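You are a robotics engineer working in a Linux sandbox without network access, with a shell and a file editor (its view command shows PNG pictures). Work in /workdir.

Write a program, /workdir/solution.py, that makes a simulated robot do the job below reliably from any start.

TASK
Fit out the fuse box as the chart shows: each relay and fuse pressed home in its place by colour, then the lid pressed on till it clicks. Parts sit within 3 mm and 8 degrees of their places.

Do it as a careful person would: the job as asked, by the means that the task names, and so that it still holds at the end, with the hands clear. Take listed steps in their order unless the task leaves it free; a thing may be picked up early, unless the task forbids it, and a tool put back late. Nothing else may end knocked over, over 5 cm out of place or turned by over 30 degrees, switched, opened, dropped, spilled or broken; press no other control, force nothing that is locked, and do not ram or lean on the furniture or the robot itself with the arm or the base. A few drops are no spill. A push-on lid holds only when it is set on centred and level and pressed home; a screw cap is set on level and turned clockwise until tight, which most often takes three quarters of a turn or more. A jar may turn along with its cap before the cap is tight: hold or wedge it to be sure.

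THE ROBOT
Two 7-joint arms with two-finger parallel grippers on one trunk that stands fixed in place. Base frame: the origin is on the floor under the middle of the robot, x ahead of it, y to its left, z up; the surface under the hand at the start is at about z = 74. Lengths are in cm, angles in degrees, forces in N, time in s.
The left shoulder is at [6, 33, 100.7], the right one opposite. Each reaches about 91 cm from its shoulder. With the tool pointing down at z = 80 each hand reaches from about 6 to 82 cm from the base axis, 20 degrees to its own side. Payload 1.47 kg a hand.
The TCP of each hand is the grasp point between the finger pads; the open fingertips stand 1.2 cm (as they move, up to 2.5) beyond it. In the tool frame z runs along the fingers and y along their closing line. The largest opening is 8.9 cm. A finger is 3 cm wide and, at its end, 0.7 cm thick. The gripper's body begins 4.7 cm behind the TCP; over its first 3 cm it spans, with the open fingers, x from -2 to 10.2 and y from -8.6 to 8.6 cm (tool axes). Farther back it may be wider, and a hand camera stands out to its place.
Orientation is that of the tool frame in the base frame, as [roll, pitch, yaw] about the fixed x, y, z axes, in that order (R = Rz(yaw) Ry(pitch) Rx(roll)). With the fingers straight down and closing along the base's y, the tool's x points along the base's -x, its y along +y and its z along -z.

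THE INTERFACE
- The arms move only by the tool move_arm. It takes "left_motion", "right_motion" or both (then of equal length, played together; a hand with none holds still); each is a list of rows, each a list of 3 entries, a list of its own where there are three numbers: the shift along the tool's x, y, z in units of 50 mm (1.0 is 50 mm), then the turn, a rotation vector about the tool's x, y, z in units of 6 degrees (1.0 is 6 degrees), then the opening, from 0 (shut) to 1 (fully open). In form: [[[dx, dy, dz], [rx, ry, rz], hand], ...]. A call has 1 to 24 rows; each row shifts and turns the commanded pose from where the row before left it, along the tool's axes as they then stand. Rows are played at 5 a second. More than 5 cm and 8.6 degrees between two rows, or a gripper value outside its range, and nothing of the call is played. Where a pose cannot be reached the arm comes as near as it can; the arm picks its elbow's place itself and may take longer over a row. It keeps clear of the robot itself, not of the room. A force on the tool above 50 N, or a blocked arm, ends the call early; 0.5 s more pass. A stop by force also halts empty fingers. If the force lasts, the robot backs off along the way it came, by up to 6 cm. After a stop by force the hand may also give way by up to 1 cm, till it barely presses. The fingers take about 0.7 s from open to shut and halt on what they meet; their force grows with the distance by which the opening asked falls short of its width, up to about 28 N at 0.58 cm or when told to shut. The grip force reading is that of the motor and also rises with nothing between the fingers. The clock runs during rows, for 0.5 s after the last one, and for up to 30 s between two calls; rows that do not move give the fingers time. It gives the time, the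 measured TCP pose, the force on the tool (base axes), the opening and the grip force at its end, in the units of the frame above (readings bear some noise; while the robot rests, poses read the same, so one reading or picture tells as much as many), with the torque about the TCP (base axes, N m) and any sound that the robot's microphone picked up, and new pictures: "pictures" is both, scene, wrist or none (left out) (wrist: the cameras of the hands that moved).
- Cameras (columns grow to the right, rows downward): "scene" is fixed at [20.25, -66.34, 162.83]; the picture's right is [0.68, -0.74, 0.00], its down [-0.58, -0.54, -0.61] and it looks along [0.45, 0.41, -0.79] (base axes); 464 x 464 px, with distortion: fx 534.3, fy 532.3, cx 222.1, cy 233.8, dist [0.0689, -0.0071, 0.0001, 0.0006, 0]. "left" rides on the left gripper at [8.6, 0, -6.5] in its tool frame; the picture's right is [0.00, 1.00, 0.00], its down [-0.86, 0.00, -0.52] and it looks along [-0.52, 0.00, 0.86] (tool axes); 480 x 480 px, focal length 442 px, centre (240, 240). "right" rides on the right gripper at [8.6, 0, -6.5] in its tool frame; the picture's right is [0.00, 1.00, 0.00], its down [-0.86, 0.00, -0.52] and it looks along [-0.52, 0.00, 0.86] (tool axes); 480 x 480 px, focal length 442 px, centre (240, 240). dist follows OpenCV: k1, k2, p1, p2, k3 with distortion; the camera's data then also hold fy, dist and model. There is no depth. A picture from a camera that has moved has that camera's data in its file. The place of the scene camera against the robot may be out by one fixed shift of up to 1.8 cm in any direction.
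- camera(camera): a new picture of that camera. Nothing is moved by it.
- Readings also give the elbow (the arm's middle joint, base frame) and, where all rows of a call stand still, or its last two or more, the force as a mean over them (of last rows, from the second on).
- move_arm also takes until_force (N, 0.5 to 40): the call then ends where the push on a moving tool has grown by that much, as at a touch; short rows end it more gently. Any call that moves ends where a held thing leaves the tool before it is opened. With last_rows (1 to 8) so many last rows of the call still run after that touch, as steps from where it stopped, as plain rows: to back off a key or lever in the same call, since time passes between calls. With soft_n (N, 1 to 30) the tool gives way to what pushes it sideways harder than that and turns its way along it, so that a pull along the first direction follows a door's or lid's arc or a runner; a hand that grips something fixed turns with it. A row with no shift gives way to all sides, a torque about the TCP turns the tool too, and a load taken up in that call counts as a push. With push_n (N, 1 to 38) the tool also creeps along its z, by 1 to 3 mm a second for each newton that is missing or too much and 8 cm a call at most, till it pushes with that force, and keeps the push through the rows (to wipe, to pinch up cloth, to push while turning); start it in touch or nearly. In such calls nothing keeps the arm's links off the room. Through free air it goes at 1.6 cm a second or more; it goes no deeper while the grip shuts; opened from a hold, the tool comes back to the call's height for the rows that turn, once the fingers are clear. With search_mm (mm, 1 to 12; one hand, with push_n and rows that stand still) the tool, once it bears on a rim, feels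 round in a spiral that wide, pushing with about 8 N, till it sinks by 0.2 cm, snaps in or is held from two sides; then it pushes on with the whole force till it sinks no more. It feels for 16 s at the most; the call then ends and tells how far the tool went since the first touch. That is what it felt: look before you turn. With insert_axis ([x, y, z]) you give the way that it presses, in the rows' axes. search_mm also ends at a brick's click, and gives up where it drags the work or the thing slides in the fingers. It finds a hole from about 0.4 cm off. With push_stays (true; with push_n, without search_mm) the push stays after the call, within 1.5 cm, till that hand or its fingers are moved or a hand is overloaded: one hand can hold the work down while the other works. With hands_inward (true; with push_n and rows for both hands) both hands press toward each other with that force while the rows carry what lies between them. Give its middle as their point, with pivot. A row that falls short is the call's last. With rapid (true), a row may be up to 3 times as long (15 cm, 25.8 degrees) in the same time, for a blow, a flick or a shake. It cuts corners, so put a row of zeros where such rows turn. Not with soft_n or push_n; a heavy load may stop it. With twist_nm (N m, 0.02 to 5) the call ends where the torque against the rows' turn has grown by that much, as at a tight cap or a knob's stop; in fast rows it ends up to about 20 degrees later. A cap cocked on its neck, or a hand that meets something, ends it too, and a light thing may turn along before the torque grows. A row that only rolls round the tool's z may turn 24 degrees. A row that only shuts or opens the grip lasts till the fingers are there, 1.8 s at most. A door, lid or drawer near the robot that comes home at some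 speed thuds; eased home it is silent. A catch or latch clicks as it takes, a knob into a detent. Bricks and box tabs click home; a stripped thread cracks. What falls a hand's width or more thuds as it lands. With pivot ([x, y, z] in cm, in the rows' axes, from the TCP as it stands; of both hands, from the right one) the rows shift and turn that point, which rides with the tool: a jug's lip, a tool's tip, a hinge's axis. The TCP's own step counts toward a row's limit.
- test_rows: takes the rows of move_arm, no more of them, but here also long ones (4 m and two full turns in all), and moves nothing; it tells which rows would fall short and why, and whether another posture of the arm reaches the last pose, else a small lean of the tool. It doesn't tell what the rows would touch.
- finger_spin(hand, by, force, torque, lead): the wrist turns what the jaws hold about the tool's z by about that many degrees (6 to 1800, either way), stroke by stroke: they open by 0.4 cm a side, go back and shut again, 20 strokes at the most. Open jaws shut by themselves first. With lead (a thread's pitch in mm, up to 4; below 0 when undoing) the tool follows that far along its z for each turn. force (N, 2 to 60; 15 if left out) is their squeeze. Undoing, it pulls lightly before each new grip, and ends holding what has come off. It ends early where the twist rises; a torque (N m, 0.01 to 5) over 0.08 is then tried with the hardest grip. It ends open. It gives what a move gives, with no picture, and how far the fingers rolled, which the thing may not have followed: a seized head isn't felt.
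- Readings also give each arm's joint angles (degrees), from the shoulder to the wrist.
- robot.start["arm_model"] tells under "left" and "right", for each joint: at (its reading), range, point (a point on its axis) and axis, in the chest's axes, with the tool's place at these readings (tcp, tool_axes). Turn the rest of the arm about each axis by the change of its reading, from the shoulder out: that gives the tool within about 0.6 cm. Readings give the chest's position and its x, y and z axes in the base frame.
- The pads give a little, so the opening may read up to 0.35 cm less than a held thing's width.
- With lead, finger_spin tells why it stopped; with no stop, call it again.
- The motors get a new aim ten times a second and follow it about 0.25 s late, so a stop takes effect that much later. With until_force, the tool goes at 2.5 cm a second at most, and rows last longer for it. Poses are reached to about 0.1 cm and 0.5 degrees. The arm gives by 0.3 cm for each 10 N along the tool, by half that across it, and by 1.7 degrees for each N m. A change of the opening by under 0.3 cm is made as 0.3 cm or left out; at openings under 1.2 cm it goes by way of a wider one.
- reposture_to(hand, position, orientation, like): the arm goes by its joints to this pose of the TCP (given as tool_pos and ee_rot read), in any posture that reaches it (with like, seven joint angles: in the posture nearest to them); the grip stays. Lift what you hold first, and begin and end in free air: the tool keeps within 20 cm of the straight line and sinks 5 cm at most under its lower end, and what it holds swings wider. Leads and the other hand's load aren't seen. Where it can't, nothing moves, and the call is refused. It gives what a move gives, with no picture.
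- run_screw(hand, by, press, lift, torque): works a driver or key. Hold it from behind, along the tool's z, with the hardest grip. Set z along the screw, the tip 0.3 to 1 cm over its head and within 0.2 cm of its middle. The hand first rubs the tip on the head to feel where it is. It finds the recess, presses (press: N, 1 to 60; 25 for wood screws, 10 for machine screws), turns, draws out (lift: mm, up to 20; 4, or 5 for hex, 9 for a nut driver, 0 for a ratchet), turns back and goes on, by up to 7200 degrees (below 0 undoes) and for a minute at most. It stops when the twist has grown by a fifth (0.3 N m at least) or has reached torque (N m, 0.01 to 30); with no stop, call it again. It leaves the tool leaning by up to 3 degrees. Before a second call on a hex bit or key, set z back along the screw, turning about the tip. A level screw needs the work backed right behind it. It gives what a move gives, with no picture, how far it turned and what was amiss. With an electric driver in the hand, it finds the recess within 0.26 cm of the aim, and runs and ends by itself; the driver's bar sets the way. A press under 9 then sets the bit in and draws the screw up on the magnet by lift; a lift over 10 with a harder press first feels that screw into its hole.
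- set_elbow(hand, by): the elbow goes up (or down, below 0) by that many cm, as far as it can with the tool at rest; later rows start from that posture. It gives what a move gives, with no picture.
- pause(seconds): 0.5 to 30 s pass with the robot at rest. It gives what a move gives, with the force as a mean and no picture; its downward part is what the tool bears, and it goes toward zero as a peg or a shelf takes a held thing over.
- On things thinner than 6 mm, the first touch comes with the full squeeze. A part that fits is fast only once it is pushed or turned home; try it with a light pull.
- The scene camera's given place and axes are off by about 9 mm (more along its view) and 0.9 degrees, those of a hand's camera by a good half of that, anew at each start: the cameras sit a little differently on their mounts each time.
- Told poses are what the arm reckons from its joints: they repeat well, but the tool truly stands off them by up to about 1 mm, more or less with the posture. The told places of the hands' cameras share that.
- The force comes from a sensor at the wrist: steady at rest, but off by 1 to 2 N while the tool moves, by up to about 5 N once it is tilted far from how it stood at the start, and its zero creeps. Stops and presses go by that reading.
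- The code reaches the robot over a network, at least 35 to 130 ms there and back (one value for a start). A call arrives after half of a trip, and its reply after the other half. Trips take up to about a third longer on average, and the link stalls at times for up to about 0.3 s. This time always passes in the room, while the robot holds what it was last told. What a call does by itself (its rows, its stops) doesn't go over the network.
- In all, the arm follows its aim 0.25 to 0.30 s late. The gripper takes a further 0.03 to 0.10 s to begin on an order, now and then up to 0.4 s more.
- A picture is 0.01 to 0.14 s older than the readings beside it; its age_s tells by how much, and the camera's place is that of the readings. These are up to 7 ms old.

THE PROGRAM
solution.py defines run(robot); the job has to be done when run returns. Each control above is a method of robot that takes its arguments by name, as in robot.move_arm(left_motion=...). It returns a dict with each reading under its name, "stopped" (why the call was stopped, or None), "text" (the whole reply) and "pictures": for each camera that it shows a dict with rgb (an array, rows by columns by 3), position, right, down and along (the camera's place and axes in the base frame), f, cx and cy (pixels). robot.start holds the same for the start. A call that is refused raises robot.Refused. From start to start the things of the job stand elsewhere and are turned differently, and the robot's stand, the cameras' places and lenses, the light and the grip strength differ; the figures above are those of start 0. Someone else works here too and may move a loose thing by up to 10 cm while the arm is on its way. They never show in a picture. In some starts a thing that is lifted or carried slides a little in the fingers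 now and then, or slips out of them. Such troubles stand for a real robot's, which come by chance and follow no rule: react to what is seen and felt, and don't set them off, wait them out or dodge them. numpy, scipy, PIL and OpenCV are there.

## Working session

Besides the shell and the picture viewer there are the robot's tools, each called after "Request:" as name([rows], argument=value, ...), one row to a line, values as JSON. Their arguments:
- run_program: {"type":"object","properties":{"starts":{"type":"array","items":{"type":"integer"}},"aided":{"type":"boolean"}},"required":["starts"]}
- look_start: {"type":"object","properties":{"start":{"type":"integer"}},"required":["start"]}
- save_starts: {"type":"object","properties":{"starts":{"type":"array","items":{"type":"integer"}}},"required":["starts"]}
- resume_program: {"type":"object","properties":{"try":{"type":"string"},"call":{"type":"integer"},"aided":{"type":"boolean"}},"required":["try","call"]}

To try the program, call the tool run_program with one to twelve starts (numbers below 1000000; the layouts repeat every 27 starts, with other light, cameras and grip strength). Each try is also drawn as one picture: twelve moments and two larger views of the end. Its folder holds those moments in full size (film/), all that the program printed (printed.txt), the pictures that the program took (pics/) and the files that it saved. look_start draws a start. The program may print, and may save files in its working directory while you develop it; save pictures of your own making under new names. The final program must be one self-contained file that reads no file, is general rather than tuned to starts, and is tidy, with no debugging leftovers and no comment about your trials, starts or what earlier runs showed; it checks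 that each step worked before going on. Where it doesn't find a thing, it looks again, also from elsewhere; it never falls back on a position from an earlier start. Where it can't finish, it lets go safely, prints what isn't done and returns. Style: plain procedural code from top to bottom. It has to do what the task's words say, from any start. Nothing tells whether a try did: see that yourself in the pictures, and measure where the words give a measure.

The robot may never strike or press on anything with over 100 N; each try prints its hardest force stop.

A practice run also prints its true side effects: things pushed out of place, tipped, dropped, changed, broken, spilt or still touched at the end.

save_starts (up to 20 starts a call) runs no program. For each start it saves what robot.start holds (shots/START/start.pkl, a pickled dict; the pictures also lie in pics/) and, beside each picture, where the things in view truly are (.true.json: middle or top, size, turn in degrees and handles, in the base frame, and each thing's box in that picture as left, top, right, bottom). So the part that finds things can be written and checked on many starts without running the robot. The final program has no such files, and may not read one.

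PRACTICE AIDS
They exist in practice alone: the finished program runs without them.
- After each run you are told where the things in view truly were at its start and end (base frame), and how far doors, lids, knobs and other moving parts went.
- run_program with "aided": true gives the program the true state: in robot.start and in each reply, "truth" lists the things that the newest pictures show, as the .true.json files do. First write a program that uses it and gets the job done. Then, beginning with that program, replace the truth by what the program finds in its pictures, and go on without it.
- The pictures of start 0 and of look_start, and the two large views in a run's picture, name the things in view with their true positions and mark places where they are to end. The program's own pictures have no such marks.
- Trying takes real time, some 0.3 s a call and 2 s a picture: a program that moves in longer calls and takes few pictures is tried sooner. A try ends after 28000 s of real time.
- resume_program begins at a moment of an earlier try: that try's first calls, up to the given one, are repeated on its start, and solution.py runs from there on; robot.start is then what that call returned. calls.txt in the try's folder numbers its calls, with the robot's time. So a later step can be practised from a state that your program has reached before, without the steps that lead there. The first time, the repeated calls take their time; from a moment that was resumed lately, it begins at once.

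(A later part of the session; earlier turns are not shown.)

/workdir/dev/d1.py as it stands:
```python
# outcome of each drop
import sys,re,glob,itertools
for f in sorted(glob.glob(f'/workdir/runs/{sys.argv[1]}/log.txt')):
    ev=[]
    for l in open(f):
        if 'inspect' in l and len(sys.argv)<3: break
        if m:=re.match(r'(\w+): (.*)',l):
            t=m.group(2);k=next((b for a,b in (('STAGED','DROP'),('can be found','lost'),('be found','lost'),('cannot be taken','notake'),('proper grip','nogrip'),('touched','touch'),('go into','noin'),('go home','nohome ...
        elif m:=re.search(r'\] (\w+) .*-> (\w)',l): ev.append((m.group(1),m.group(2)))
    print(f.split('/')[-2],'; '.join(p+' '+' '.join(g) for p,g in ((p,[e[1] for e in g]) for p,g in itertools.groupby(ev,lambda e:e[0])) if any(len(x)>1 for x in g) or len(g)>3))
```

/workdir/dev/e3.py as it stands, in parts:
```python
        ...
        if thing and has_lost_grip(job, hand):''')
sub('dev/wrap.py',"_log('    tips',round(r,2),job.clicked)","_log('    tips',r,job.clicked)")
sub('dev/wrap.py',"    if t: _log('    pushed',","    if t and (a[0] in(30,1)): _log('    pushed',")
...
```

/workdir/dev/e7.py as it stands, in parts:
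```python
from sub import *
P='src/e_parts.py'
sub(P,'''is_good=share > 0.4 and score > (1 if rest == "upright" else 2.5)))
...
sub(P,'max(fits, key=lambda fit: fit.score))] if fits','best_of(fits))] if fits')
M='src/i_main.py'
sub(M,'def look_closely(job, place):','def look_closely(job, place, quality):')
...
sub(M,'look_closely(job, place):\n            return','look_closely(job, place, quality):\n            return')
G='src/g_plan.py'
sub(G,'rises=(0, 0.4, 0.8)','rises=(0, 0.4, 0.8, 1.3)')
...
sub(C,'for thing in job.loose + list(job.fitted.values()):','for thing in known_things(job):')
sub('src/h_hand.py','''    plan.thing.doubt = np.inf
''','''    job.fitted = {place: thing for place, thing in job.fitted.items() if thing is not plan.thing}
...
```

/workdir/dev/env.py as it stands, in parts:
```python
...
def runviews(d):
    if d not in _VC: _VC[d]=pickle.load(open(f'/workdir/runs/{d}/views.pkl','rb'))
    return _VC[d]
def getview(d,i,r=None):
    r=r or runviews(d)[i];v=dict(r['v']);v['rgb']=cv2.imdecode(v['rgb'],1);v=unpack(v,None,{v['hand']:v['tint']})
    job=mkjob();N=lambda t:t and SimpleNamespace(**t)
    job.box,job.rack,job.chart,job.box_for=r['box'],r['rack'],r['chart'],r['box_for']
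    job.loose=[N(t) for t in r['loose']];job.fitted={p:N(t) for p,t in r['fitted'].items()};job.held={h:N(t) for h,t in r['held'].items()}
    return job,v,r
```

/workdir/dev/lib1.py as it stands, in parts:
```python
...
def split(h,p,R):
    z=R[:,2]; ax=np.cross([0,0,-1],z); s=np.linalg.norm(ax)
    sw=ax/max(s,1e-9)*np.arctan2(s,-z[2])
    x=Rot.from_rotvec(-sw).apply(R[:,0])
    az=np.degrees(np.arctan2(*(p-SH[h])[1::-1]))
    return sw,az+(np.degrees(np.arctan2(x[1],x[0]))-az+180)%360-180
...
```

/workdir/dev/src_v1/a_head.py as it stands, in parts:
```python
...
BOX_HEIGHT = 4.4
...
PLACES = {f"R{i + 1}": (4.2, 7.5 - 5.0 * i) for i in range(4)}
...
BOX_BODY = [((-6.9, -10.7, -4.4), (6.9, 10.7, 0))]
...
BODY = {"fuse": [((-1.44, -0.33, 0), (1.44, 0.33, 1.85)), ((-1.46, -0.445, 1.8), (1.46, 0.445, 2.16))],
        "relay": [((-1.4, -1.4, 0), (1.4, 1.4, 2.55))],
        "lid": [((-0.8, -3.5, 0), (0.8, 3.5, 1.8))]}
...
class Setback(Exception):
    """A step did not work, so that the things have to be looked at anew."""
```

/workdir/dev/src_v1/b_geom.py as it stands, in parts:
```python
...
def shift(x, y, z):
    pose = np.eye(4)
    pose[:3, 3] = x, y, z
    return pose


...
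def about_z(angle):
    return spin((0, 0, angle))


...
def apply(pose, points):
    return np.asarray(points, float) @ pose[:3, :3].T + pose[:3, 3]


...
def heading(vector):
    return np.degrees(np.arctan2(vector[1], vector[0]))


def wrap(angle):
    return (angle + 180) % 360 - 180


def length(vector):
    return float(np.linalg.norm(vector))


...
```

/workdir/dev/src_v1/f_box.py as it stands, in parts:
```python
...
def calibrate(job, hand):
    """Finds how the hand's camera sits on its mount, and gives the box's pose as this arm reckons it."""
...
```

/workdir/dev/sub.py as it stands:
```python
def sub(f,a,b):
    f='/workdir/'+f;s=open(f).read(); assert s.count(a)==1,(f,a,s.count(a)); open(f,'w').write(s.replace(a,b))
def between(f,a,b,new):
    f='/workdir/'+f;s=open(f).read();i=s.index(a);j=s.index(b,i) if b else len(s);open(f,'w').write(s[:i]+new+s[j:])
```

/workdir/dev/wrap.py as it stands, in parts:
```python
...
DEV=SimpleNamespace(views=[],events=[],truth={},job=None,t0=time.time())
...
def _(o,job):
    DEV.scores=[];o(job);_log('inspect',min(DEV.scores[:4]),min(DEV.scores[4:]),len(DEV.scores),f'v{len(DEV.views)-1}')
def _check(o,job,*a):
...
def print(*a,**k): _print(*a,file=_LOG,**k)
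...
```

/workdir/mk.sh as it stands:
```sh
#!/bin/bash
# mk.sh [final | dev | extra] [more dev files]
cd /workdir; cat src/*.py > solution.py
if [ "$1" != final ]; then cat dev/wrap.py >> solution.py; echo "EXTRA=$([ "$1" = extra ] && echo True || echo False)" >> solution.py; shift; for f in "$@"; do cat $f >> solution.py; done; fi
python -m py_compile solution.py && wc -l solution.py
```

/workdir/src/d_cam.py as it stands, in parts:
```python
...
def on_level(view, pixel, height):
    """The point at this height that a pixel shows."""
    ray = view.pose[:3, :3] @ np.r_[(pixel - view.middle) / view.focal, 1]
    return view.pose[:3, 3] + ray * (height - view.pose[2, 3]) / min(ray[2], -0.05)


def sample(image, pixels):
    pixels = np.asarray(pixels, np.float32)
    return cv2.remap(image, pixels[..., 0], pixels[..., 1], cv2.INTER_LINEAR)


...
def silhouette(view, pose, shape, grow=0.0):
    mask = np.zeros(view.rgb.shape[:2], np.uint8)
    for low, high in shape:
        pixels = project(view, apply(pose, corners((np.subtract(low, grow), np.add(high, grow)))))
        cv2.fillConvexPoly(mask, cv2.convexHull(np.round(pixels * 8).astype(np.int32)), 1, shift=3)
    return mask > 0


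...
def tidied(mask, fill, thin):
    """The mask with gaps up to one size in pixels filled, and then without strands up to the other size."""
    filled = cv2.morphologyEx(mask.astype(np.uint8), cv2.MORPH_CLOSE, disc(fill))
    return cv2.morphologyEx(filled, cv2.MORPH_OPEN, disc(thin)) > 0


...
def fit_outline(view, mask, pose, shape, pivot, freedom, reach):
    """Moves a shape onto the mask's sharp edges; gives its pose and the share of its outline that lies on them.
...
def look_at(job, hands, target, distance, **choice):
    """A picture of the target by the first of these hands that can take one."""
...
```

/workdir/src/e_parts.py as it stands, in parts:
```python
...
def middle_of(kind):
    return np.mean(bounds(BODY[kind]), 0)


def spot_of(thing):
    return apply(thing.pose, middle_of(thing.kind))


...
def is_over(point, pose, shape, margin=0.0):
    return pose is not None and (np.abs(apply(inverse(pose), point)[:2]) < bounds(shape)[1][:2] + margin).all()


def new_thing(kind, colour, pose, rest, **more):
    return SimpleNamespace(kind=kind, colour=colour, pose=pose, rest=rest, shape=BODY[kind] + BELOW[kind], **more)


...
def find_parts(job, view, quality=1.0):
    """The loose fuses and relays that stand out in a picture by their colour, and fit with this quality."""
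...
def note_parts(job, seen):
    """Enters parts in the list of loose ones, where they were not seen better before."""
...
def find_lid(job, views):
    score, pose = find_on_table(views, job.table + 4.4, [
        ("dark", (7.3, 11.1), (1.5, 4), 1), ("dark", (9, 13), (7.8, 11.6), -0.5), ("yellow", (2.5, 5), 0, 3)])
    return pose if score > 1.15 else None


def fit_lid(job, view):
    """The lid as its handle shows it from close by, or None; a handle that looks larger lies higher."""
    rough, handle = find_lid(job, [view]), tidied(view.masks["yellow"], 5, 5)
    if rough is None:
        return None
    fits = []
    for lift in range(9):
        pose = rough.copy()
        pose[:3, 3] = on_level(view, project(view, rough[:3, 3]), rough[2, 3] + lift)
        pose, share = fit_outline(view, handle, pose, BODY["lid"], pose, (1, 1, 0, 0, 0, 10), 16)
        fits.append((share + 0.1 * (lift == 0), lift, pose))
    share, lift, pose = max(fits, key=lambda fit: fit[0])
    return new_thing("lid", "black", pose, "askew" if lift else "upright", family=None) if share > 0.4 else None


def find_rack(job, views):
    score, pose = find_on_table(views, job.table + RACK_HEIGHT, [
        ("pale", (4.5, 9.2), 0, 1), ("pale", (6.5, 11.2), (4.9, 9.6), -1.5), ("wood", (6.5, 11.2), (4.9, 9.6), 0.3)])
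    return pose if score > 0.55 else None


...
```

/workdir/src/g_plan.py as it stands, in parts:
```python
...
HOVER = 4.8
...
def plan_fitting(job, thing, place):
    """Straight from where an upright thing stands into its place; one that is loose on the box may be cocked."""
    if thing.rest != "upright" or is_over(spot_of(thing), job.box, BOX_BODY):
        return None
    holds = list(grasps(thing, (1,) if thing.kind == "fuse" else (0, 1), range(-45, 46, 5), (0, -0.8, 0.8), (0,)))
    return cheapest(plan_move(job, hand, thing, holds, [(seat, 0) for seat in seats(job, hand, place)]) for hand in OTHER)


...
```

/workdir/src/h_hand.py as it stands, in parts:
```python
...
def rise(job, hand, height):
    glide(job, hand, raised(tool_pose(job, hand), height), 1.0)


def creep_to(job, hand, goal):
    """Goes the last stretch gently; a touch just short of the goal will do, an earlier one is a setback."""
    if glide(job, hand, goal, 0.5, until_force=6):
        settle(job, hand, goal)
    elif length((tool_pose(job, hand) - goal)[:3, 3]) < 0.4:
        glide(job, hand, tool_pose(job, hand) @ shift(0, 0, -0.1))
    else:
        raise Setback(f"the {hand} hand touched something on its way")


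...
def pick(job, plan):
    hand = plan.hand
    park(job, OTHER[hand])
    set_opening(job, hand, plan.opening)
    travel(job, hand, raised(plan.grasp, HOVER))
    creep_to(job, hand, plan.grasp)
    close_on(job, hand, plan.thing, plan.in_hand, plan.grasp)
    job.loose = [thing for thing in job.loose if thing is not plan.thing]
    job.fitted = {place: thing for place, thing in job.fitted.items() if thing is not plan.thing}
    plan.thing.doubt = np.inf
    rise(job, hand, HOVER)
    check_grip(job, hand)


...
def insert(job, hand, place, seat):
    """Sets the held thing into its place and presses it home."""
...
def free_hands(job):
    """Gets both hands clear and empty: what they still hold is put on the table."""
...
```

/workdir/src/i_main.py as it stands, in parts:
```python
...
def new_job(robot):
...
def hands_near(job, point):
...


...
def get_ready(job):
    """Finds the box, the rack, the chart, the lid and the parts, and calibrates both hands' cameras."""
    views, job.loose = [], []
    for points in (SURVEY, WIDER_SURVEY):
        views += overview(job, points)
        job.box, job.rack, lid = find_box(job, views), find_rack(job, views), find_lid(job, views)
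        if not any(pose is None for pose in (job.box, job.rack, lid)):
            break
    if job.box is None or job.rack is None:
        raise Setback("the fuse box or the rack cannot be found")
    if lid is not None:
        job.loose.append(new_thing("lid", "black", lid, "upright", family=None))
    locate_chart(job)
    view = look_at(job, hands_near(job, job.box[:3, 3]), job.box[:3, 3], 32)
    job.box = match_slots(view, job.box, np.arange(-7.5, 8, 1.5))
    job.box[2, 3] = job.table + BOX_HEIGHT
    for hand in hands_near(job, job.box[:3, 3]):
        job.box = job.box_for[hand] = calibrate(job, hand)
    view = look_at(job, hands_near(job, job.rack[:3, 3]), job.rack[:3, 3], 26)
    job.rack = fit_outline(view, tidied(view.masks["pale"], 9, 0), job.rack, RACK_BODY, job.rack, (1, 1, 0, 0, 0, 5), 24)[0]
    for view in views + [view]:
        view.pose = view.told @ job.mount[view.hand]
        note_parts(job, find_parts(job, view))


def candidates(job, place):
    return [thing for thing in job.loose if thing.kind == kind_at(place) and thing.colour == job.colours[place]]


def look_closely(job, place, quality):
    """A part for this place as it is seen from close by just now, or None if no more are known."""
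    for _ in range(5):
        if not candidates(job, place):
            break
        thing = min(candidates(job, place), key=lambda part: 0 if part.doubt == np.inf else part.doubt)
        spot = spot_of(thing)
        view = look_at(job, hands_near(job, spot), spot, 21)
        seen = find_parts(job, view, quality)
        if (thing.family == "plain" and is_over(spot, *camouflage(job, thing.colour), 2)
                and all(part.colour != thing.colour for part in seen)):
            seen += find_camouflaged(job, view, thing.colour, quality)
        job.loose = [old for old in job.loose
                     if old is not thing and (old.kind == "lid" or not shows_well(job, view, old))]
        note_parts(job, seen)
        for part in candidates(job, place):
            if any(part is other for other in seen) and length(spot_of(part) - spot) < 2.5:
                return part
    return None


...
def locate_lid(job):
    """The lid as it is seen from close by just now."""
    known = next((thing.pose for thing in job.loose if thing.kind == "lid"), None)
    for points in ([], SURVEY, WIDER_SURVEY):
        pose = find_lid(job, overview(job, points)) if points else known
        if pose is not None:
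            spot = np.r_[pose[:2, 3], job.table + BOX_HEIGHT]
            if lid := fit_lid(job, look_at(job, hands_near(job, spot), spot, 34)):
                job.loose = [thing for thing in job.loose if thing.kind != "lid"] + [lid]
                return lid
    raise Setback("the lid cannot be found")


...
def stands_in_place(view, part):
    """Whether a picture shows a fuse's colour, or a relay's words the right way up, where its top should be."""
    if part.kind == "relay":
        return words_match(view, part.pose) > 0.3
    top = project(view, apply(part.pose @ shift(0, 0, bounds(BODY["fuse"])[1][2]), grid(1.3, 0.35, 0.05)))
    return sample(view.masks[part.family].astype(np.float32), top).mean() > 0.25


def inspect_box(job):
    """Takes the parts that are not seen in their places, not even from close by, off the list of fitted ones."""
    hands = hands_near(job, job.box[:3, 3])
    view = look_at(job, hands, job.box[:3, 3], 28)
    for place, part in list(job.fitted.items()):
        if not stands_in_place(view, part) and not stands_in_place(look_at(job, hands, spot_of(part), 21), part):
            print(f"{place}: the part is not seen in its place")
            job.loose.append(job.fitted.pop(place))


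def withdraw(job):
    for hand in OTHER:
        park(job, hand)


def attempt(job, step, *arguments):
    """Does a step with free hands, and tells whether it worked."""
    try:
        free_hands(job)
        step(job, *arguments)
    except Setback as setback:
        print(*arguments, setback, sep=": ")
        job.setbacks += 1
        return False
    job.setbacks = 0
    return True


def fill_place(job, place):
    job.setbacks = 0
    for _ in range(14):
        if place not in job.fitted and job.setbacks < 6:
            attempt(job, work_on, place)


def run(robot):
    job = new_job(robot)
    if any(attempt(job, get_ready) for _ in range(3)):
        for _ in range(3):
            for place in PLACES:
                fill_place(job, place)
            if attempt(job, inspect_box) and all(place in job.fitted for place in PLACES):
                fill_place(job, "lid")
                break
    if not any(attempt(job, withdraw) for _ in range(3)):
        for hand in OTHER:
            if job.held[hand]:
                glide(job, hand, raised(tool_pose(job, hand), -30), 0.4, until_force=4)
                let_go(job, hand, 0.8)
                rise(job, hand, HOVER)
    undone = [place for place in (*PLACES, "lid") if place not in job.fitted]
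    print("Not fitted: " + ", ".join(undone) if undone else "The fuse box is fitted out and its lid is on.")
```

Request:
resume_program(try="018_start21", call=664, aided=true)

```text
start 21: the program ran to its end; ended at 2615 s after 613 calls; force stops 1, the hardest at 50 N; side effects: none; picture: runs/020_start21/film.png
truly, at the start (base frame, cm): green fuse middle [45.0, 1.5, 74.4], turned 173.0 degrees; blue fuse middle [68.0, -1.1, 74.4], turned -2.0 degrees; yellow fuse middle [40.3, 0.7, 74.4], turned -93.0 degrees; red fuse middle [63.8, 3.5, 76.1], turned 90.0 degrees; orange fuse middle [52.6, -12.7, 74.4], turned -138.0 degrees; orange fuse middle [62.1, 15.3, 74.4], turned -69.0 degrees; green fuse middle [55.3, -0.7, 74.4], turned 1.0 degrees; blue fuse middle [61.2, -9.0, 74.4], turned -105.0 degrees; yellow fuse middle [47.7, 12.3, 74.4], turned 34.0 degrees; black relay middle [72.3, -2.3, 75.4], turned -100.0 degrees; grey relay middle [85.0, 3.8, 75.4], turned -48.0 degrees; white relay middle [80.2, -10.0, 75.4], turned 73.0 degrees; brown relay middle [78.1, 10.3, 75.4], turned 61.0 degrees; fuse box lid middle [58.9, -61.5, 77.1], turned 106.0 degrees; purple fuse middle [63.8, 7.1, 76.1], turned 90.0 degrees
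truly, at the end (base frame, cm): red fuse middle [63.6, -28.6, 78.9], turned 90.0 degrees; orange fuse middle [63.6, -32.2, 78.9], turned 90.0 degrees; green fuse middle [63.6, -17.8, 78.9], turned 90.0 degrees; yellow fuse middle [62.4, -26.4, 78.8], turned 168.0 degrees; fuse box lid middle [72.7, -26.5, 81.1], turned -73.0 degrees
fitted 13 real 1721 cpu 60
```

Request:
resume_program(try="018_start5", call=800, aided=true)

```text
start 5: the program ran to its end; ended at 3361 s after 1084 calls; force stops 0; side effects: fb fuse7 on the floor; picture: runs/021_start5/film.png
truly, at the start (base frame, cm): green fuse middle [59.2, 3.5, 76.1], turned 90.0 degrees; blue fuse middle [63.8, -0.1, 76.1], turned 90.0 degrees; yellow fuse middle [59.2, 10.7, 76.1], turned 90.0 degrees; red fuse middle [69.6, 1.4, 74.4], turned -74.0 degrees; orange fuse middle [58.9, -12.5, 74.8], turned 170.0 degrees; orange fuse middle [63.8, 10.7, 76.1], turned 90.0 degrees; green fuse middle [50.3, -12.8, 74.4], turned -73.0 degrees; blue fuse middle [53.4, -20.3, 74.4], turned 130.0 degrees; yellow fuse middle [42.2, 4.0, 74.4], turned 166.0 degrees; black relay middle [76.5, -0.8, 75.4], turned -26.0 degrees; grey relay middle [70.8, 10.3, 75.4], turned 57.0 degrees; white relay middle [76.2, -7.3, 75.4], turned 119.0 degrees; brown relay middle [81.7, 8.9, 75.4], turned 51.0 degrees; fuse box lid middle [78.7, -54.0, 77.1], turned -114.0 degrees; purple fuse middle [63.8, 7.1, 76.1], turned 90.0 degrees
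truly, at the end (base frame, cm): green fuse middle [67.6, -23.2, 78.9], turned 90.0 degrees; blue fuse middle [67.6, -26.8, 78.9], turned 90.0 degrees; yellow fuse middle [66.6, -30.2, 78.8], turned -179.0 degrees; red fuse middle [63.6, -28.6, 78.9], turned 90.0 degrees; orange fuse middle [67.6, -19.6, 78.9], turned 90.0 degrees; orange fuse middle [63.6, -32.2, 78.9], turned 90.0 degrees; blue fuse middle [63.6, -21.4, 78.9], turned 90.0 degrees; yellow fuse middle [63.6, -25.0, 78.9], turned 90.0 degrees; black relay middle [72.2, -17.5, 79.2], turned 90.0 degrees; grey relay middle [72.1, -22.5, 79.3], turned 90.0 degrees; white relay middle [72.2, -27.5, 79.2], turned 90.0 degrees; brown relay middle [72.1, -32.5, 79.2], turned 90.0 degrees; fuse box lid middle [78.7, -54.0, 77.1], turned -114.0 degrees
fitted 12 real 2356 cpu 242
```

```bash
cd /workdir/dev; python d1.py '02[01]_*' all | cut -c1-700; grep -v "closed\|pushed\|move_arm" ../runs/020_start21/log.txt | sed 's/cost.*open//' | cut -c1-150 | head -60
```

```text
020_start21 F4 s h noin h noin h noin h noin h noin h nohome; F9 the part is not seen in its pl; F2 the part is not seen in its pl; F9 s SLIP s h; F2 s SLIP s h; F4 h noin h; lid f DROP s nogrip s nogrip s nogrip s nogrip s nogrip
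021_start5 R4 the part is not seen in its pl; F7 the part is not seen in its pl; F1 the part is not seen in its pl; F2 the part is not seen in its pl; F3 the part is not seen in its pl; F1 lost lost lost lost lost lost; F1 lost lost given up
[1386 c670] F4 red flat [ 64.58 -30.55  78.85] true-est [-0.02  0.13  0.39] tilt 101 yaw 180 -> set_down right  4.8 cpu 3 v1 k664
[1415 c685] F4 red flat [47.07 -0.31 74.41] true-est [-0.03  0.02  0.03] tilt 87 yaw 0 -> hand_over left  4.1 cpu 0 v2 k682
F4: the red fuse did not go into its place
[1505 c726] F4 red flat [45.71  1.56 74.41] true-est [-0.03 -0.08  0.03] tilt 87 yaw 179 -> hand_over left  4.1 cpu 0 v4 k719
F4: the red fuse did not go into its place
[1604 c764] F4 red flat [48.11 -1.42 74.41] true-est [-0.    0.03  0.03] tilt 87 yaw 180 -> hand_over left  4.1 cpu 0 v6 k756
F4: the red fuse did not go into its place
[1700 c805] F4 red flat [48.03 -1.58 74.41] true-est [-0.02 -0.01  0.03] tilt 87 yaw 180 -> hand_over left  4.1 cpu 0 v8 k799
F4: the red fuse did not go into its place
[1797 c842] F4 red flat [45.66  1.72 74.41] true-est [-0.08 -0.04  0.03] tilt 87 yaw -1 -> hand_over left  4.1 cpu 0 v10 k835
F4: the red fuse did not go into its place
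[1874 c878] F4 red flat [45.82  1.51 74.41] true-est [-0.03 -0.02  0.03] tilt 87 yaw 179 -> hand_over left  4.1 cpu 0 v12 k871
[1984 c931]     tips False False
F4: the red fuse did not go home
[1991 c936] F5 orange flat [61.94 15.91 74.41] true-est [-0.07 -0.02  0.03] tilt 87 yaw 0 -> set_down left  4.1 cpu 2 v13 k932
[2020 c950] F5 orange flat [47.   -0.09 74.41] true-est [-0.03 -0.    0.03] tilt 87 yaw 0 -> hand_over left  4.1 cpu 0 v14 k946
F9: the part is not seen in its place
F2: the part is not seen in its place
[2074 c985] inspect 0.53 0.0 14 v17
[2080 c991] F9 yellow flat [ 63.2  -26.78  78.85] true-est [0.01 0.09 0.09] tilt 88 yaw 65 -> set_down right  5.3 cpu 3 v19 k985
[2100 c1000] refused reposture_to right [ 40.  27.   0. 106.  -3.  52. -28.] [ 41.  28.  -1. 105.  -3.  51. -31.] [48.  1. 82.] [48.  1. 82.]
F9: the fuse slipped out of the right hand
[2118 c1014] F9 yellow flat [ 62.16 -23.27  78.85] true-est [ 0.04 -0.03 -0.01] tilt 87 yaw -0 -> set_down right  3.9 cpu 3 v21 k1006
[2150 c1030] F9 yellow flat [45.    0.22 74.41] true-est [-0.08 -0.07  0.03] tilt 87 yaw -0 -> hand_over left  4.1 cpu 0 v22 k1026
[2230 c1080] F2 blue flat [72.04 -9.2  74.41] true-est [0.04 0.05 0.23] tilt 94 yaw -0 -> set_down right  4.1 cpu 2 v30 k1054
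[2245 c1086] refused reposture_to right [ 32.  30.   1. 101.  -0.  48.   3.] [ 39.  18.  -0. 120.  -0.  41. -35.] [54. -1. 82.] [45. -2. 81.]
F2: the fuse slipped out of the right hand
[2260 c1098] F2 blue flat [55.72 -1.6  74.41] true-est [0.1  0.04 0.83] tilt 88 yaw 92 -> set_down right  4.7 cpu 5 v32 k1092
[2288 c1112] F2 blue flat [44.97  0.05 74.41] true-est [0.01 0.08 0.03] tilt 87 yaw 180 -> hand_over left  4.1 cpu 0 v33 k1109
[2340 c1137] F4 red flat [53.33  5.52 74.41] true-est [-0.05 -0.01  0.03] tilt 87 yaw 179 -> hand_over left  4.1 cpu 0 v34 k1133
[2352 c1145] refused reposture_to left [ 32.  25.  -1. 111.   0.  44.  71.] [  15.    9.   12.  140.   77.   36. -131.] [52.  5. 81.] [42.  5. 82.]
F4: the red fuse did not go into its place
[2430 c1177] F4 red flat [46.01  1.58 74.41] true-est [-0.01  0.01  0.03] tilt 87 yaw 0 -> hand_over left  4.1 cpu 0 v36 k1170
[2500 c1210] inspect 0.54 0.33 13 v37
[2502 c1213] lid black upright [ 58.94 -61.56  79.3 ] true-est [-0.04  0.06 -0.  ] tilt 0 yaw -0 -> fit_in right  2.8 cpu 0 v38 k1210
lid: STAGED DROP
[2529 c1230] lid black askew [ 73.03 -26.36  86.3 ] true-est [-0.33 -0.14 -3.  ] tilt 21 yaw -179 -> set_down right  2.8 cpu 1 v39 k1227
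lid: the right hand has no proper grip on the black lid
[2546 c1240] lid black askew [ 73.65 -27.06  87.3 ] true-est [-0.95  0.56 -4.  ] tilt 21 yaw -179 -> set_down right  2.8 cpu 1 v40 k1237
lid: the right hand has no proper grip on the black lid
[2564 c1251] lid black askew [ 73.76 -27.15  87.3 ] true-est [-1.06  0.65 -4.  ] tilt 21 yaw -180 -> set_down right  2.8 cpu 1 v41 k1248
lid: the right hand has no proper grip on the black lid
[2580 c1260] lid black askew [ 73.79 -27.14  87.3 ] true-est [-1.09  0.64 -4.  ] tilt 21 yaw -180 -> set_down right  2.8 cpu 1 v42 k1257
lid: the right hand has no proper grip on the black lid
[2600 c1269] lid black askew [ 73.49 -26.33  87.3 ] true-est [-0.79 -0.17 -4.  ] tilt 21 yaw -180 -> set_down right  2.8 cpu 1 v43 k1266
lid: the right hand has no proper grip on the black lid
Not fitted: lid
```

```bash
cd /workdir/dev && rm -rf src_v2 && cp -r ../src src_v2 && cat > e8.py <<'E'
from sub import *
P='src/e_parts.py';M='src/i_main.py';H='src/h_hand.py'
between(P,'def fit_lid(','def find_rack(','''def fit_lid(job, views):
    """The lid as a steep and a slanted picture of its handle show it, or None; if it lies high, it lies askew."""
    rough, handles, pixels = find_lid(job, views[:1]), [tidied(view.masks["yellow"], 5, 5) for view in views], []
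    if rough is None or not all(handle.any() for handle in handles):
        return None
    for handle in handles:
        _, _, sizes, middles = cv2.connectedComponentsWithStats(handle.astype(np.uint8))
        pixels.append(middles[1 + sizes[1:, cv2.CC_STAT_AREA].argmax()])

    def spots(lift):
        return [on_level(view, pixel, rough[2, 3] + middle_of("lid")[2] + lift) for view, pixel in zip(views, pixels)]

    lift = min(np.arange(0, 9, 0.1), key=lambda lift: length(np.subtract(*spots(lift))))
    is_askew = lift > 0.7
    pose = shift(*spots(lift * is_askew)[0] - middle_of("lid")) @ about_z(heading(rough[:, 0]))
    pose, share = fit_outline(views[0], handles[0], pose, BODY["lid"], pose, (1, 1, 0, *[10 * is_askew] * 2, 10), 16)
    pose = shift(*apply(pose, middle_of("lid")) - middle_of("lid")) @ about_z(heading(pose[:, 1]) - 90)
    return new_thing("lid", "black", pose, "askew" if is_askew else "upright", family=None) if share > 0.3 else None


''')
sub(M,'''            if lid := fit_lid(job, look_at(job, hands_near(job, spot), spot, 34)):
''','''            views = [look_at(job, hands_near(job, spot), spot, 34, slants=slants) for slants in ((0, 12, 24), (48, 56))]
            if lid := fit_lid(job, views):
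''')
sub(H,'''def creep_to(job, hand, goal):''','''def creep_to(job, hand, goal, slack=0.4):''')
sub(H,"[:3, 3]) < 0.4:\n        glide","[:3, 3]) < slack:\n        glide")
sub(H,'''    hand = plan.hand
    park''','''    hand, is_askew = plan.hand, plan.thing.rest == "askew"
    park''')
sub(H,"creep_to(job, hand, plan.grasp)","creep_to(job, hand, plan.grasp, 1.2 if is_askew else 0.4)")
sub(H,'''    rise(job, hand, HOVER)
    check_grip''','''    rise(job, hand, HOVER + 4 * is_askew)
    check_grip''')
sub(M,'''        job.box = job.box_for[hand] = calibrate(job, hand)
''','''        job.box = job.box_for[hand] = calibrate(job, hand)
    if abs(job.box[2, 3] - BOX_HEIGHT - job.table) > 0.4:
        job.table = job.box[2, 3] - BOX_HEIGHT
        raise Setback("the table is at another height than was thought")
''')
sub(M,'''    return sample(view.masks[part.family].astype(np.float32), top).mean() > 0.25
''','''    beside = silhouette(view, part.pose, BODY["fuse"], 0.8) & ~silhouette(view, part.pose, BODY["fuse"], 0.3)
    colour = view.masks[part.family]
    return sample(colour.astype(np.float32), top).mean() > 0.3 and colour[beside].sum() < 0.08 * beside.sum()
''')
between(M,'def inspect_box(','def withdraw(','''def inspect_box(job):
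    """Looks for parts that lie loose on the box, and else for fitted ones that do not stand in their places."""
    hands = hands_near(job, job.box[:3, 3])
    view = look_at(job, hands, job.box[:3, 3], 28)
    strays = [part for part in find_parts(job, view) if lies_on_box(job, part)]
    note_parts(job, strays)
    if strays and len(job.fitted) < len(PLACES):
        return
    for place, part in list(job.fitted.items()):
        if not stands_in_place(view, part) and not stands_in_place(look_at(job, hands, spot_of(part), 21), part):
            print(f"{place}: the part is not seen in its place")
            job.loose.append(job.fitted.pop(place))


''')
between(M,'def attempt(','    if not any(attempt(job, withdraw)','''def attempt(job, step, *arguments):
    """Does a step with free hands, and tells whether it worked."""
    try:
        free_hands(job)
        step(job, *arguments)
    except Setback as setback:
        print(*arguments, setback, sep=": ")
        return False
    return True


def fill(job, places):
    """Fills these places: first those whose parts lie in the way on the box, and last those that give trouble."""
    effort = dict.fromkeys(places, 0)
    while empty := [place for place in places if place not in job.fitted and effort[place] < 30]:
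        place = min(empty, key=lambda place: (effort[place] // 10,
                                              not any(lies_on_box(job, part) for part in candidates(job, place))))
        has_worked = attempt(job, work_on, place)
        effort[place] += 1 if has_worked else 2
        job.setbacks = 0 if has_worked else job.setbacks + 1
        if place != "lid" and (not has_worked or len(job.fitted) == len(PLACES)):
            any(attempt(job, inspect_box) for _ in range(2))


def run(robot):
    job = new_job(robot)
    if any(attempt(job, get_ready) for _ in range(4)):
        fill(job, PLACES)
    if len(job.fitted) == len(PLACES):
        fill(job, ["lid"])
''')
sub(M,'thing.colour == job.colours[place]]','thing.colour == job.colours.get(place)]')
sub(M,'key=lambda part: 0 if part.doubt == np.inf else part.doubt)','key=lambda part: (part.doubt < np.inf, not lies_on_box(job, part), part.doubt))')
sub(P,'''def new_thing(''','''def lies_on_box(job, thing):
    return is_over(spot_of(thing), job.box, BOX_BODY)


def new_thing(''')
sub('src/g_plan.py','is_over(spot_of(thing), job.box, BOX_BODY)','lies_on_box(job, thing)')
sub('dev/wrap.py',"min(DEV.scores[:4]),min(DEV.scores[4:])","min(DEV.scores,default=1)")
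E
python e8.py; sed -n '/^def attempt/,$p' ../src/i_main.py | tail -22; cat > q11.py <<'E'
from env import *
for d in sorted(glob.glob('/workdir/runs/019_*'))+['020_start21']:
    d=d.split('/')[-1];V=runviews(d);i=max(i for i,r in enumerate(V) if 'inspect_box' in r['where']);job,v,r=getview(d,i);S=[]
    for p in job.fitted.values():
        if p.kind=='fuse':
            b=silhouette(v,p.pose,BODY['fuse'],.8)&~silhouette(v,p.pose,BODY['fuse'],.3);S.append(v.masks[p.family][b].mean())
    print(d,np.sort(S)[-2:],[k for k,p in job.fitted.items() if not stands_in_place(v,p)],[(p.colour,p.rest) for p in find_parts(job,v)])
E
python q11.py
```

```text
                                              not any(lies_on_box(job, part) for part in candidates(job, place))))
        has_worked = attempt(job, work_on, place)
        effort[place] += 1 if has_worked else 2
        job.setbacks = 0 if has_worked else job.setbacks + 1
        if place != "lid" and (not has_worked or len(job.fitted) == len(PLACES)):
            any(attempt(job, inspect_box) for _ in range(2))


def run(robot):
    job = new_job(robot)
    if any(attempt(job, get_ready) for _ in range(4)):
        fill(job, PLACES)
    if len(job.fitted) == len(PLACES):
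        fill(job, ["lid"])
    if not any(attempt(job, withdraw) for _ in range(3)):
        for hand in OTHER:
            if job.held[hand]:
                glide(job, hand, raised(tool_pose(job, hand), -30), 0.4, until_force=4)
                let_go(job, hand, 0.8)
                rise(job, hand, HOVER)
    undone = [place for place in (*PLACES, "lid") if place not in job.fitted]
    print("Not fitted: " + ", ".join(undone) if undone else "The fuse box is fitted out and its lid is on.")
019_start38 [0. 0.] [] []
019_start41 [0. 0.] [] []
019_start43 [0. 0.] [] []
019_start44 [0. 0.] [] []
019_start46 [0. 0.] [] []
019_start47 [0. 0.] [] []
019_start48 [0. 0.] [] []
019_start50 [0. 0.] [] []
019_start51 [0. 0.] [] []
019_start53 [0. 0.] [] []
020_start21 [0.   0.17] ['F3'] [('yellow', 'flat')]
```

```bash
cd /workdir && python - <<'E'
import sys;sys.path.insert(0,'dev')
from sub import *
between('dev/sab.py','    return dict(R1','@_wrap','''    return dict(R3=box,F8=box,F9=box,F3=box,F5=box,lid=apply(job.box,(u(-2,2),u(-1,0)**3*14,0))).get(key)
''')
E
./mk.sh dev dev/sab.py
```

```text
1806 solution.py
```

Request:
run_program(starts=[27,28,29,30,31,32,33,34], aided=true)

```text
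start 27: the program ran to its end; ended at 2050 s after 1138 calls; force stops 0; side effects: none; picture: runs/022_start27/film.png
truly, at the start (base frame, cm): green fuse middle [54.2, 8.5, 76.1], turned 90.0 degrees; blue fuse middle [58.8, 4.9, 76.1], turned 90.0 degrees; yellow fuse middle [54.2, 15.7, 76.1], turned 90.0 degrees; red fuse middle [58.8, 8.5, 76.1], turned 90.0 degrees; orange fuse middle [49.1, -3.5, 74.4], turned 69.0 degrees; orange fuse middle [59.7, 15.6, 76.1], turned 90.0 degrees; green fuse middle [54.2, 4.9, 76.1], turned 90.0 degrees; blue fuse middle [58.8, 1.3, 76.1], turned 90.0 degrees; yellow fuse middle [54.2, 12.1, 76.1], turned 90.0 degrees; black relay middle [68.3, -2.4, 75.4], turned -80.0 degrees; grey relay middle [80.8, 17.8, 75.4], turned -15.0 degrees; white relay middle [75.3, -7.2, 75.4], turned -174.0 degrees; brown relay middle [75.6, 5.1, 75.4], turned 64.0 degrees; fuse box lid middle [59.7, -49.2, 77.1], turned 142.0 degrees; purple fuse middle [58.8, 12.1, 76.1], turned 90.0 degrees
truly, at the end (base frame, cm): white relay middle [67.2, -22.5, 79.2], turned 90.0 degrees; fuse box lid middle [63.0, -20.0, 80.3], turned 90.0 degrees
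fitted 14 real 1809 cpu 240

start 28: the program ran to its end; ended at 2153 s after 1244 calls; force stops 0; side effects: none; picture: runs/022_start28/film.png
truly, at the start (base frame, cm): green fuse middle [54.2, 8.5, 76.1], turned 90.0 degrees; blue fuse middle [58.8, 4.9, 76.1], turned 90.0 degrees; yellow fuse middle [39.1, 6.8, 74.4], turned 97.0 degrees; red fuse middle [58.8, 8.5, 76.1], turned 90.0 degrees; orange fuse middle [44.2, -8.4, 74.4], turned 177.0 degrees; orange fuse middle [66.5, 21.9, 74.4], turned -112.0 degrees; green fuse middle [51.2, -2.4, 74.4], turned 89.0 degrees; blue fuse middle [58.8, 1.3, 76.1], turned 90.0 degrees; yellow fuse middle [44.2, 12.7, 74.4], turned -67.0 degrees; black relay middle [71.1, 2.7, 75.4], turned 101.0 degrees; grey relay middle [76.1, 18.1, 75.4], turned -135.0 degrees; white relay middle [64.9, 0.3, 75.4], turned -167.0 degrees; brown relay middle [69.4, 9.1, 75.4], turned -73.0 degrees; fuse box lid middle [52.9, -59.7, 77.1], turned 86.0 degrees; purple fuse middle [58.8, 12.1, 76.1], turned 90.0 degrees; fuse chart middle [90.0, -13.8, 87.3], turned -75.0 degrees
truly, at the end (base frame, cm): blue fuse middle [58.6, -16.4, 78.9], turned 90.0 degrees; orange fuse middle [62.6, -14.6, 78.9], turned 90.0 degrees; green fuse middle [58.6, -12.8, 78.9], turned 90.0 degrees; black relay middle [67.2, -12.5, 79.3], turned 90.0 degrees; fuse box lid middle [63.0, -20.0, 80.3], turned -90.0 degrees; purple fuse middle [58.8, 12.1, 76.1], turned 90.0 degrees
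fitted 14 real 1850 cpu 217

start 29: the program ran to its end; ended at 1988 s after 1055 calls; force stops 0; side effects: none; picture: runs/022_start29/film.png
truly, at the start (base frame, cm): green fuse middle [54.2, 8.5, 76.1], turned 90.0 degrees; blue fuse middle [58.8, 4.9, 76.1], turned 90.0 degrees; yellow fuse middle [56.8, 20.8, 74.4], turned 93.0 degrees; red fuse middle [58.8, 8.5, 76.1], turned 90.0 degrees; orange fuse middle [75.1, 8.5, 74.4], turned -126.0 degrees; green fuse middle [54.2, 4.9, 76.1], turned 90.0 degrees; blue fuse middle [57.6, -5.0, 74.6], turned 100.0 degrees; yellow fuse middle [54.2, 12.1, 76.1], turned 90.0 degrees; black relay middle [68.3, 4.5, 75.4], turned -45.0 degrees; grey relay middle [81.7, 19.8, 75.4], turned -78.0 degrees; white relay middle [72.5, -0.9, 75.4], turned -1.0 degrees; brown relay middle [72.8, 15.8, 75.4], turned 100.0 degrees; fuse box lid middle [68.5, -47.9, 77.1], turned 163.0 degrees; purple fuse middle [58.8, 12.1, 76.1], turned 90.0 degrees; fuse chart middle [92.7, -8.9, 87.3], turned -97.0 degrees
truly, at the end (base frame, cm): white relay middle [67.2, -22.5, 79.2], turned 90.0 degrees; fuse box lid middle [63.0, -20.0, 80.3], turned -90.0 degrees; purple fuse middle [58.8, 12.1, 76.1], turned 90.0 degrees
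fitted 14 real 1813 cpu 287

start 30: the program ran to its end; ended at 2383 s after 1233 calls; force stops 0; side effects: none; picture: runs/022_start30/film.png
truly, at the start (base frame, cm): green fuse middle [59.2, 13.5, 76.1], turned 90.0 degrees; blue fuse middle [63.8, 9.9, 76.1], turned 90.0 degrees; yellow fuse middle [44.7, 19.0, 74.4], turned 36.0 degrees; red fuse middle [63.8, 13.5, 76.1], turned 90.0 degrees; orange fuse middle [45.8, -5.5, 74.4], turned 117.0 degrees; orange fuse middle [73.3, 22.2, 74.4], turned -78.0 degrees; green fuse middle [59.2, 9.9, 76.1], turned 90.0 degrees; blue fuse middle [63.0, 2.4, 74.4], turned 176.0 degrees; yellow fuse middle [59.2, 17.1, 76.1], turned 90.0 degrees; black relay middle [74.9, 10.1, 75.4], turned 167.0 degrees; grey relay middle [79.2, 20.2, 75.4], turned -11.0 degrees; white relay middle [81.3, -0.9, 75.4], turned -32.0 degrees; brown relay middle [71.3, 15.9, 75.9], turned 72.0 degrees; fuse box lid middle [59.2, -44.9, 77.1], turned -64.0 degrees; purple fuse middle [63.8, 17.1, 76.1], turned 90.0 degrees
truly, at the end (base frame, cm): green fuse middle [67.6, -13.2, 79.1], turned 90.0 degrees; blue fuse middle [63.6, -11.4, 78.9], turned 90.0 degrees; yellow fuse middle [67.6, -20.4, 78.9], turned 90.0 degrees; red fuse middle [63.6, -18.6, 78.9], turned 90.0 degrees; orange fuse middle [63.6, -22.2, 78.9], turned -90.0 degrees; orange fuse middle [48.5, -1.7, 74.8], turned 177.0 degrees; green fuse middle [63.6, -7.8, 78.9], turned 90.0 degrees; blue fuse middle [67.6, -16.8, 78.9], turned -90.0 degrees; yellow fuse middle [51.6, -2.1, 74.4], turned -3.0 degrees; black relay middle [72.2, -7.5, 79.2], turned 90.0 degrees; grey relay middle [72.2, -12.5, 79.2], turned 90.0 degrees; white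 relay middle [72.2, -17.5, 79.2], turned 90.0 degrees; brown relay middle [72.2, -22.5, 79.2], turned 90.0 degrees; fuse box lid middle [59.2, -44.9, 77.1], turned -64.0 degrees; purple fuse middle [63.8, 17.1, 76.1], turned 90.0 degrees
fitted 12 real 2147 cpu 346

start 31: the program ran to its end; ended at 1607 s after 917 calls; force stops 0; side effects: none; picture: runs/022_start31/film.png
truly, at the start (base frame, cm): green fuse middle [54.2, -1.5, 76.1], turned 90.0 degrees; blue fuse middle [58.8, -5.1, 76.1], turned 90.0 degrees; yellow fuse middle [55.1, 13.7, 74.4], turned 126.0 degrees; red fuse middle [58.8, -1.5, 76.1], turned 90.0 degrees; orange fuse middle [45.6, -10.4, 74.4], turned -55.0 degrees; orange fuse middle [58.8, 5.7, 76.1], turned 90.0 degrees; green fuse middle [54.2, -5.1, 76.1], turned 90.0 degrees; blue fuse middle [58.8, -8.7, 76.1], turned 90.0 degrees; yellow fuse middle [33.2, -4.7, 74.4], turned -57.0 degrees; black relay middle [79.8, -13.9, 75.4], turned -3.0 degrees; grey relay middle [61.5, 15.5, 75.4], turned -20.0 degrees; white relay middle [67.7, -7.5, 75.4], turned -49.0 degrees; brown relay middle [66.0, 2.7, 75.4], turned -93.0 degrees; fuse box lid middle [53.0, -64.7, 77.1], turned -117.0 degrees; purple fuse middle [58.8, 2.1, 76.1], turned 90.0 degrees
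truly, at the end (base frame, cm): blue fuse middle [62.6, -31.8, 78.9], turned 90.0 degrees; fuse box lid middle [63.0, -30.0, 80.3], turned 90.0 degrees
fitted 14 real 1445 cpu 187

start 32: the program ran to its end; ended at 1511 s after 811 calls; force stops 0; side effects: none; picture: runs/022_start32/film.png
truly, at the start (base frame, cm): green fuse middle [59.2, 3.5, 76.1], turned 90.0 degrees; blue fuse middle [63.8, -0.1, 76.1], turned 90.0 degrees; yellow fuse middle [59.2, 10.7, 76.1], turned 90.0 degrees; red fuse middle [69.6, 1.5, 74.4], turned -74.0 degrees; orange fuse middle [58.9, -12.5, 74.8], turned 170.0 degrees; orange fuse middle [63.8, 10.7, 76.1], turned 90.0 degrees; green fuse middle [50.4, -12.8, 74.4], turned -73.0 degrees; blue fuse middle [53.4, -20.3, 74.4], turned 130.0 degrees; yellow fuse middle [42.2, 4.1, 74.4], turned 166.0 degrees; black relay middle [76.5, -0.7, 75.4], turned -26.0 degrees; grey relay middle [70.8, 10.3, 75.4], turned 57.0 degrees; white relay middle [76.2, -7.2, 75.4], turned 119.0 degrees; brown relay middle [81.7, 9.0, 75.4], turned 51.0 degrees; fuse box lid middle [78.7, -54.0, 77.1], turned -114.0 degrees; purple fuse middle [63.8, 7.1, 76.1], turned 90.0 degrees
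truly, at the end (base frame, cm): orange fuse middle [63.6, -32.2, 78.9], turned -90.0 degrees; fuse box lid middle [68.0, -25.0, 80.3], turned -90.0 degrees
fitted 14 real 1342 cpu 144

start 33: the program ran to its end; ended at 2025 s after 1085 calls; force stops 0; side effects: none; picture: runs/022_start33/film.png
truly, at the start (base frame, cm): green fuse middle [42.3, 18.6, 74.4], turned -171.0 degrees; blue fuse middle [63.8, 14.9, 76.1], turned 90.0 degrees; yellow fuse middle [59.2, 25.7, 76.1], turned 90.0 degrees; red fuse middle [63.8, 18.5, 76.1], turned 90.0 degrees; orange fuse middle [53.1, 6.7, 74.4], turned 49.0 degrees; orange fuse middle [63.8, 25.7, 76.1], turned 90.0 degrees; green fuse middle [59.2, 14.9, 76.1], turned 90.0 degrees; blue fuse middle [63.8, 11.3, 76.1], turned 90.0 degrees; yellow fuse middle [52.2, 29.4, 74.4], turned 141.0 degrees; black relay middle [73.8, 15.1, 75.9], turned 52.0 degrees; grey relay middle [66.2, 33.4, 75.4], turned 63.0 degrees; white relay middle [76.0, 7.9, 75.4], turned 13.0 degrees; brown relay middle [81.2, 14.0, 75.4], turned -111.0 degrees; fuse box lid middle [66.3, -48.7, 77.1], turned -131.0 degrees; purple fuse middle [63.8, 22.1, 76.1], turned 90.0 degrees
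truly, at the end (base frame, cm): orange fuse middle [63.6, -17.2, 79.0], turned 90.0 degrees; fuse box lid middle [68.0, -10.0, 80.3], turned 90.0 degrees; purple fuse middle [63.8, 22.1, 76.1], turned 90.0 degrees
fitted 14 real 1816 cpu 247

start 34: the program ran to its end; ended at 1784 s after 920 calls; force stops 0; side effects: none; picture: runs/022_start34/film.png
truly, at the start (base frame, cm): green fuse middle [44.2, 3.2, 74.4], turned 117.0 degrees; blue fuse middle [58.8, 14.9, 76.1], turned 90.0 degrees; yellow fuse middle [54.2, 25.7, 76.1], turned 90.0 degrees; red fuse middle [68.5, 16.3, 74.4], turned 16.0 degrees; orange fuse middle [48.8, -6.4, 74.4], turned -176.0 degrees; orange fuse middle [66.7, 28.6, 74.4], turned 142.0 degrees; green fuse middle [50.9, 0.3, 74.4], turned -40.0 degrees; blue fuse middle [61.2, 4.1, 75.0], turned 28.0 degrees; yellow fuse middle [54.2, 22.1, 76.1], turned 90.0 degrees; black relay middle [80.0, 4.5, 75.4], turned 56.0 degrees; grey relay middle [68.3, 22.9, 75.9], turned 83.0 degrees; white relay middle [81.4, -3.1, 75.4], turned -5.0 degrees; brown relay middle [73.0, 9.7, 75.4], turned 158.0 degrees; fuse box lid middle [58.1, -41.6, 77.1], turned -166.0 degrees; purple fuse middle [58.8, 22.1, 76.1], turned 90.0 degrees
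truly, at the end (base frame, cm): blue fuse middle [62.6, -11.8, 78.9], turned 90.0 degrees; green fuse middle [58.6, -2.8, 78.9], turned 90.0 degrees; fuse box lid middle [63.0, -10.0, 80.3], turned -90.0 degrees; purple fuse middle [58.8, 22.1, 76.1], turned 90.0 degrees
fitted 14 real 1596 cpu 201
```

```bash
cd /workdir/dev; python d1.py '022_*' all | sed 's/the part is not seen in its pl/UNSEEN/g' | cut -c1-520
```

```text
022_start27 R3 s DROP s f; F8 f DROP s touch s SLIP s SLIP f; F9 f DROP s SLIP; F3 f DROP h SLIP s h; F5 h DROP; R3 UNSEEN lost; F5 s touch s touch s touch s; R3 s SLIP s nogrip; R3 s nogrip s nogrip s f; lid f DROP s f
022_start28 R3 s s DROP s f; R4 s SLIP s s f; F8 f DROP s h; F9 h DROP s SLIP s h; F3 h DROP s h; F5 h DROP s nogrip s nogrip s touch s h; lid f DROP f touch s f
022_start29 R3 s SLIP s DROP s f SLIP s s f SLIP; F8 s h DROP s nogrip s nogrip s h; F9 f DROP s h; F3 s h DROP s nogrip s s h; F5 h DROP s s h; R3 s s s f; lid f DROP s f
022_start30 R3 s DROP s f; F8 s nogrip s nogrip s DROP s s; F9 f DROP h; F3 s nogrip s nogrip s DROP s touch s touch; F5 h DROP s h; F3 notake s; F3 notake s; F3 notake s; F3 notake s touch s; F3 s s s s s s
022_start31 R2 s f SLIP s f; R3 s DROP s f; F8 f DROP s nogrip s nogrip s nogrip s nogrip; F9 h DROP s SLIP s h; F3 h DROP s SLIP h; F5 h DROP s h; lid f DROP s f
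022_start32 R3 s s DROP s s f; F8 f DROP s h; F9 f DROP s h; F3 h DROP s nogrip s h; F5 s h DROP s h; lid f DROP s f
022_start33 R2 s f nogrip s s f; R3 s DROP s f; F8 f DROP s nogrip s nogrip s h; F9 f DROP s h; F3 h DROP s SLIP; F7 s SLIP s SLIP s SLIP s SLIP s SLIP; F3 s SLIP s s; F5 h DROP s s; lid f DROP s nogrip s SLIP s nogrip s f
022_start34 R3 s DROP s s f; F8 f DROP s h; F9 f DROP s s; F2 s touch s touch s h; F3 f DROP s s; F5 h DROP s s h; F8 UNSEEN h; lid f DROP s f
```

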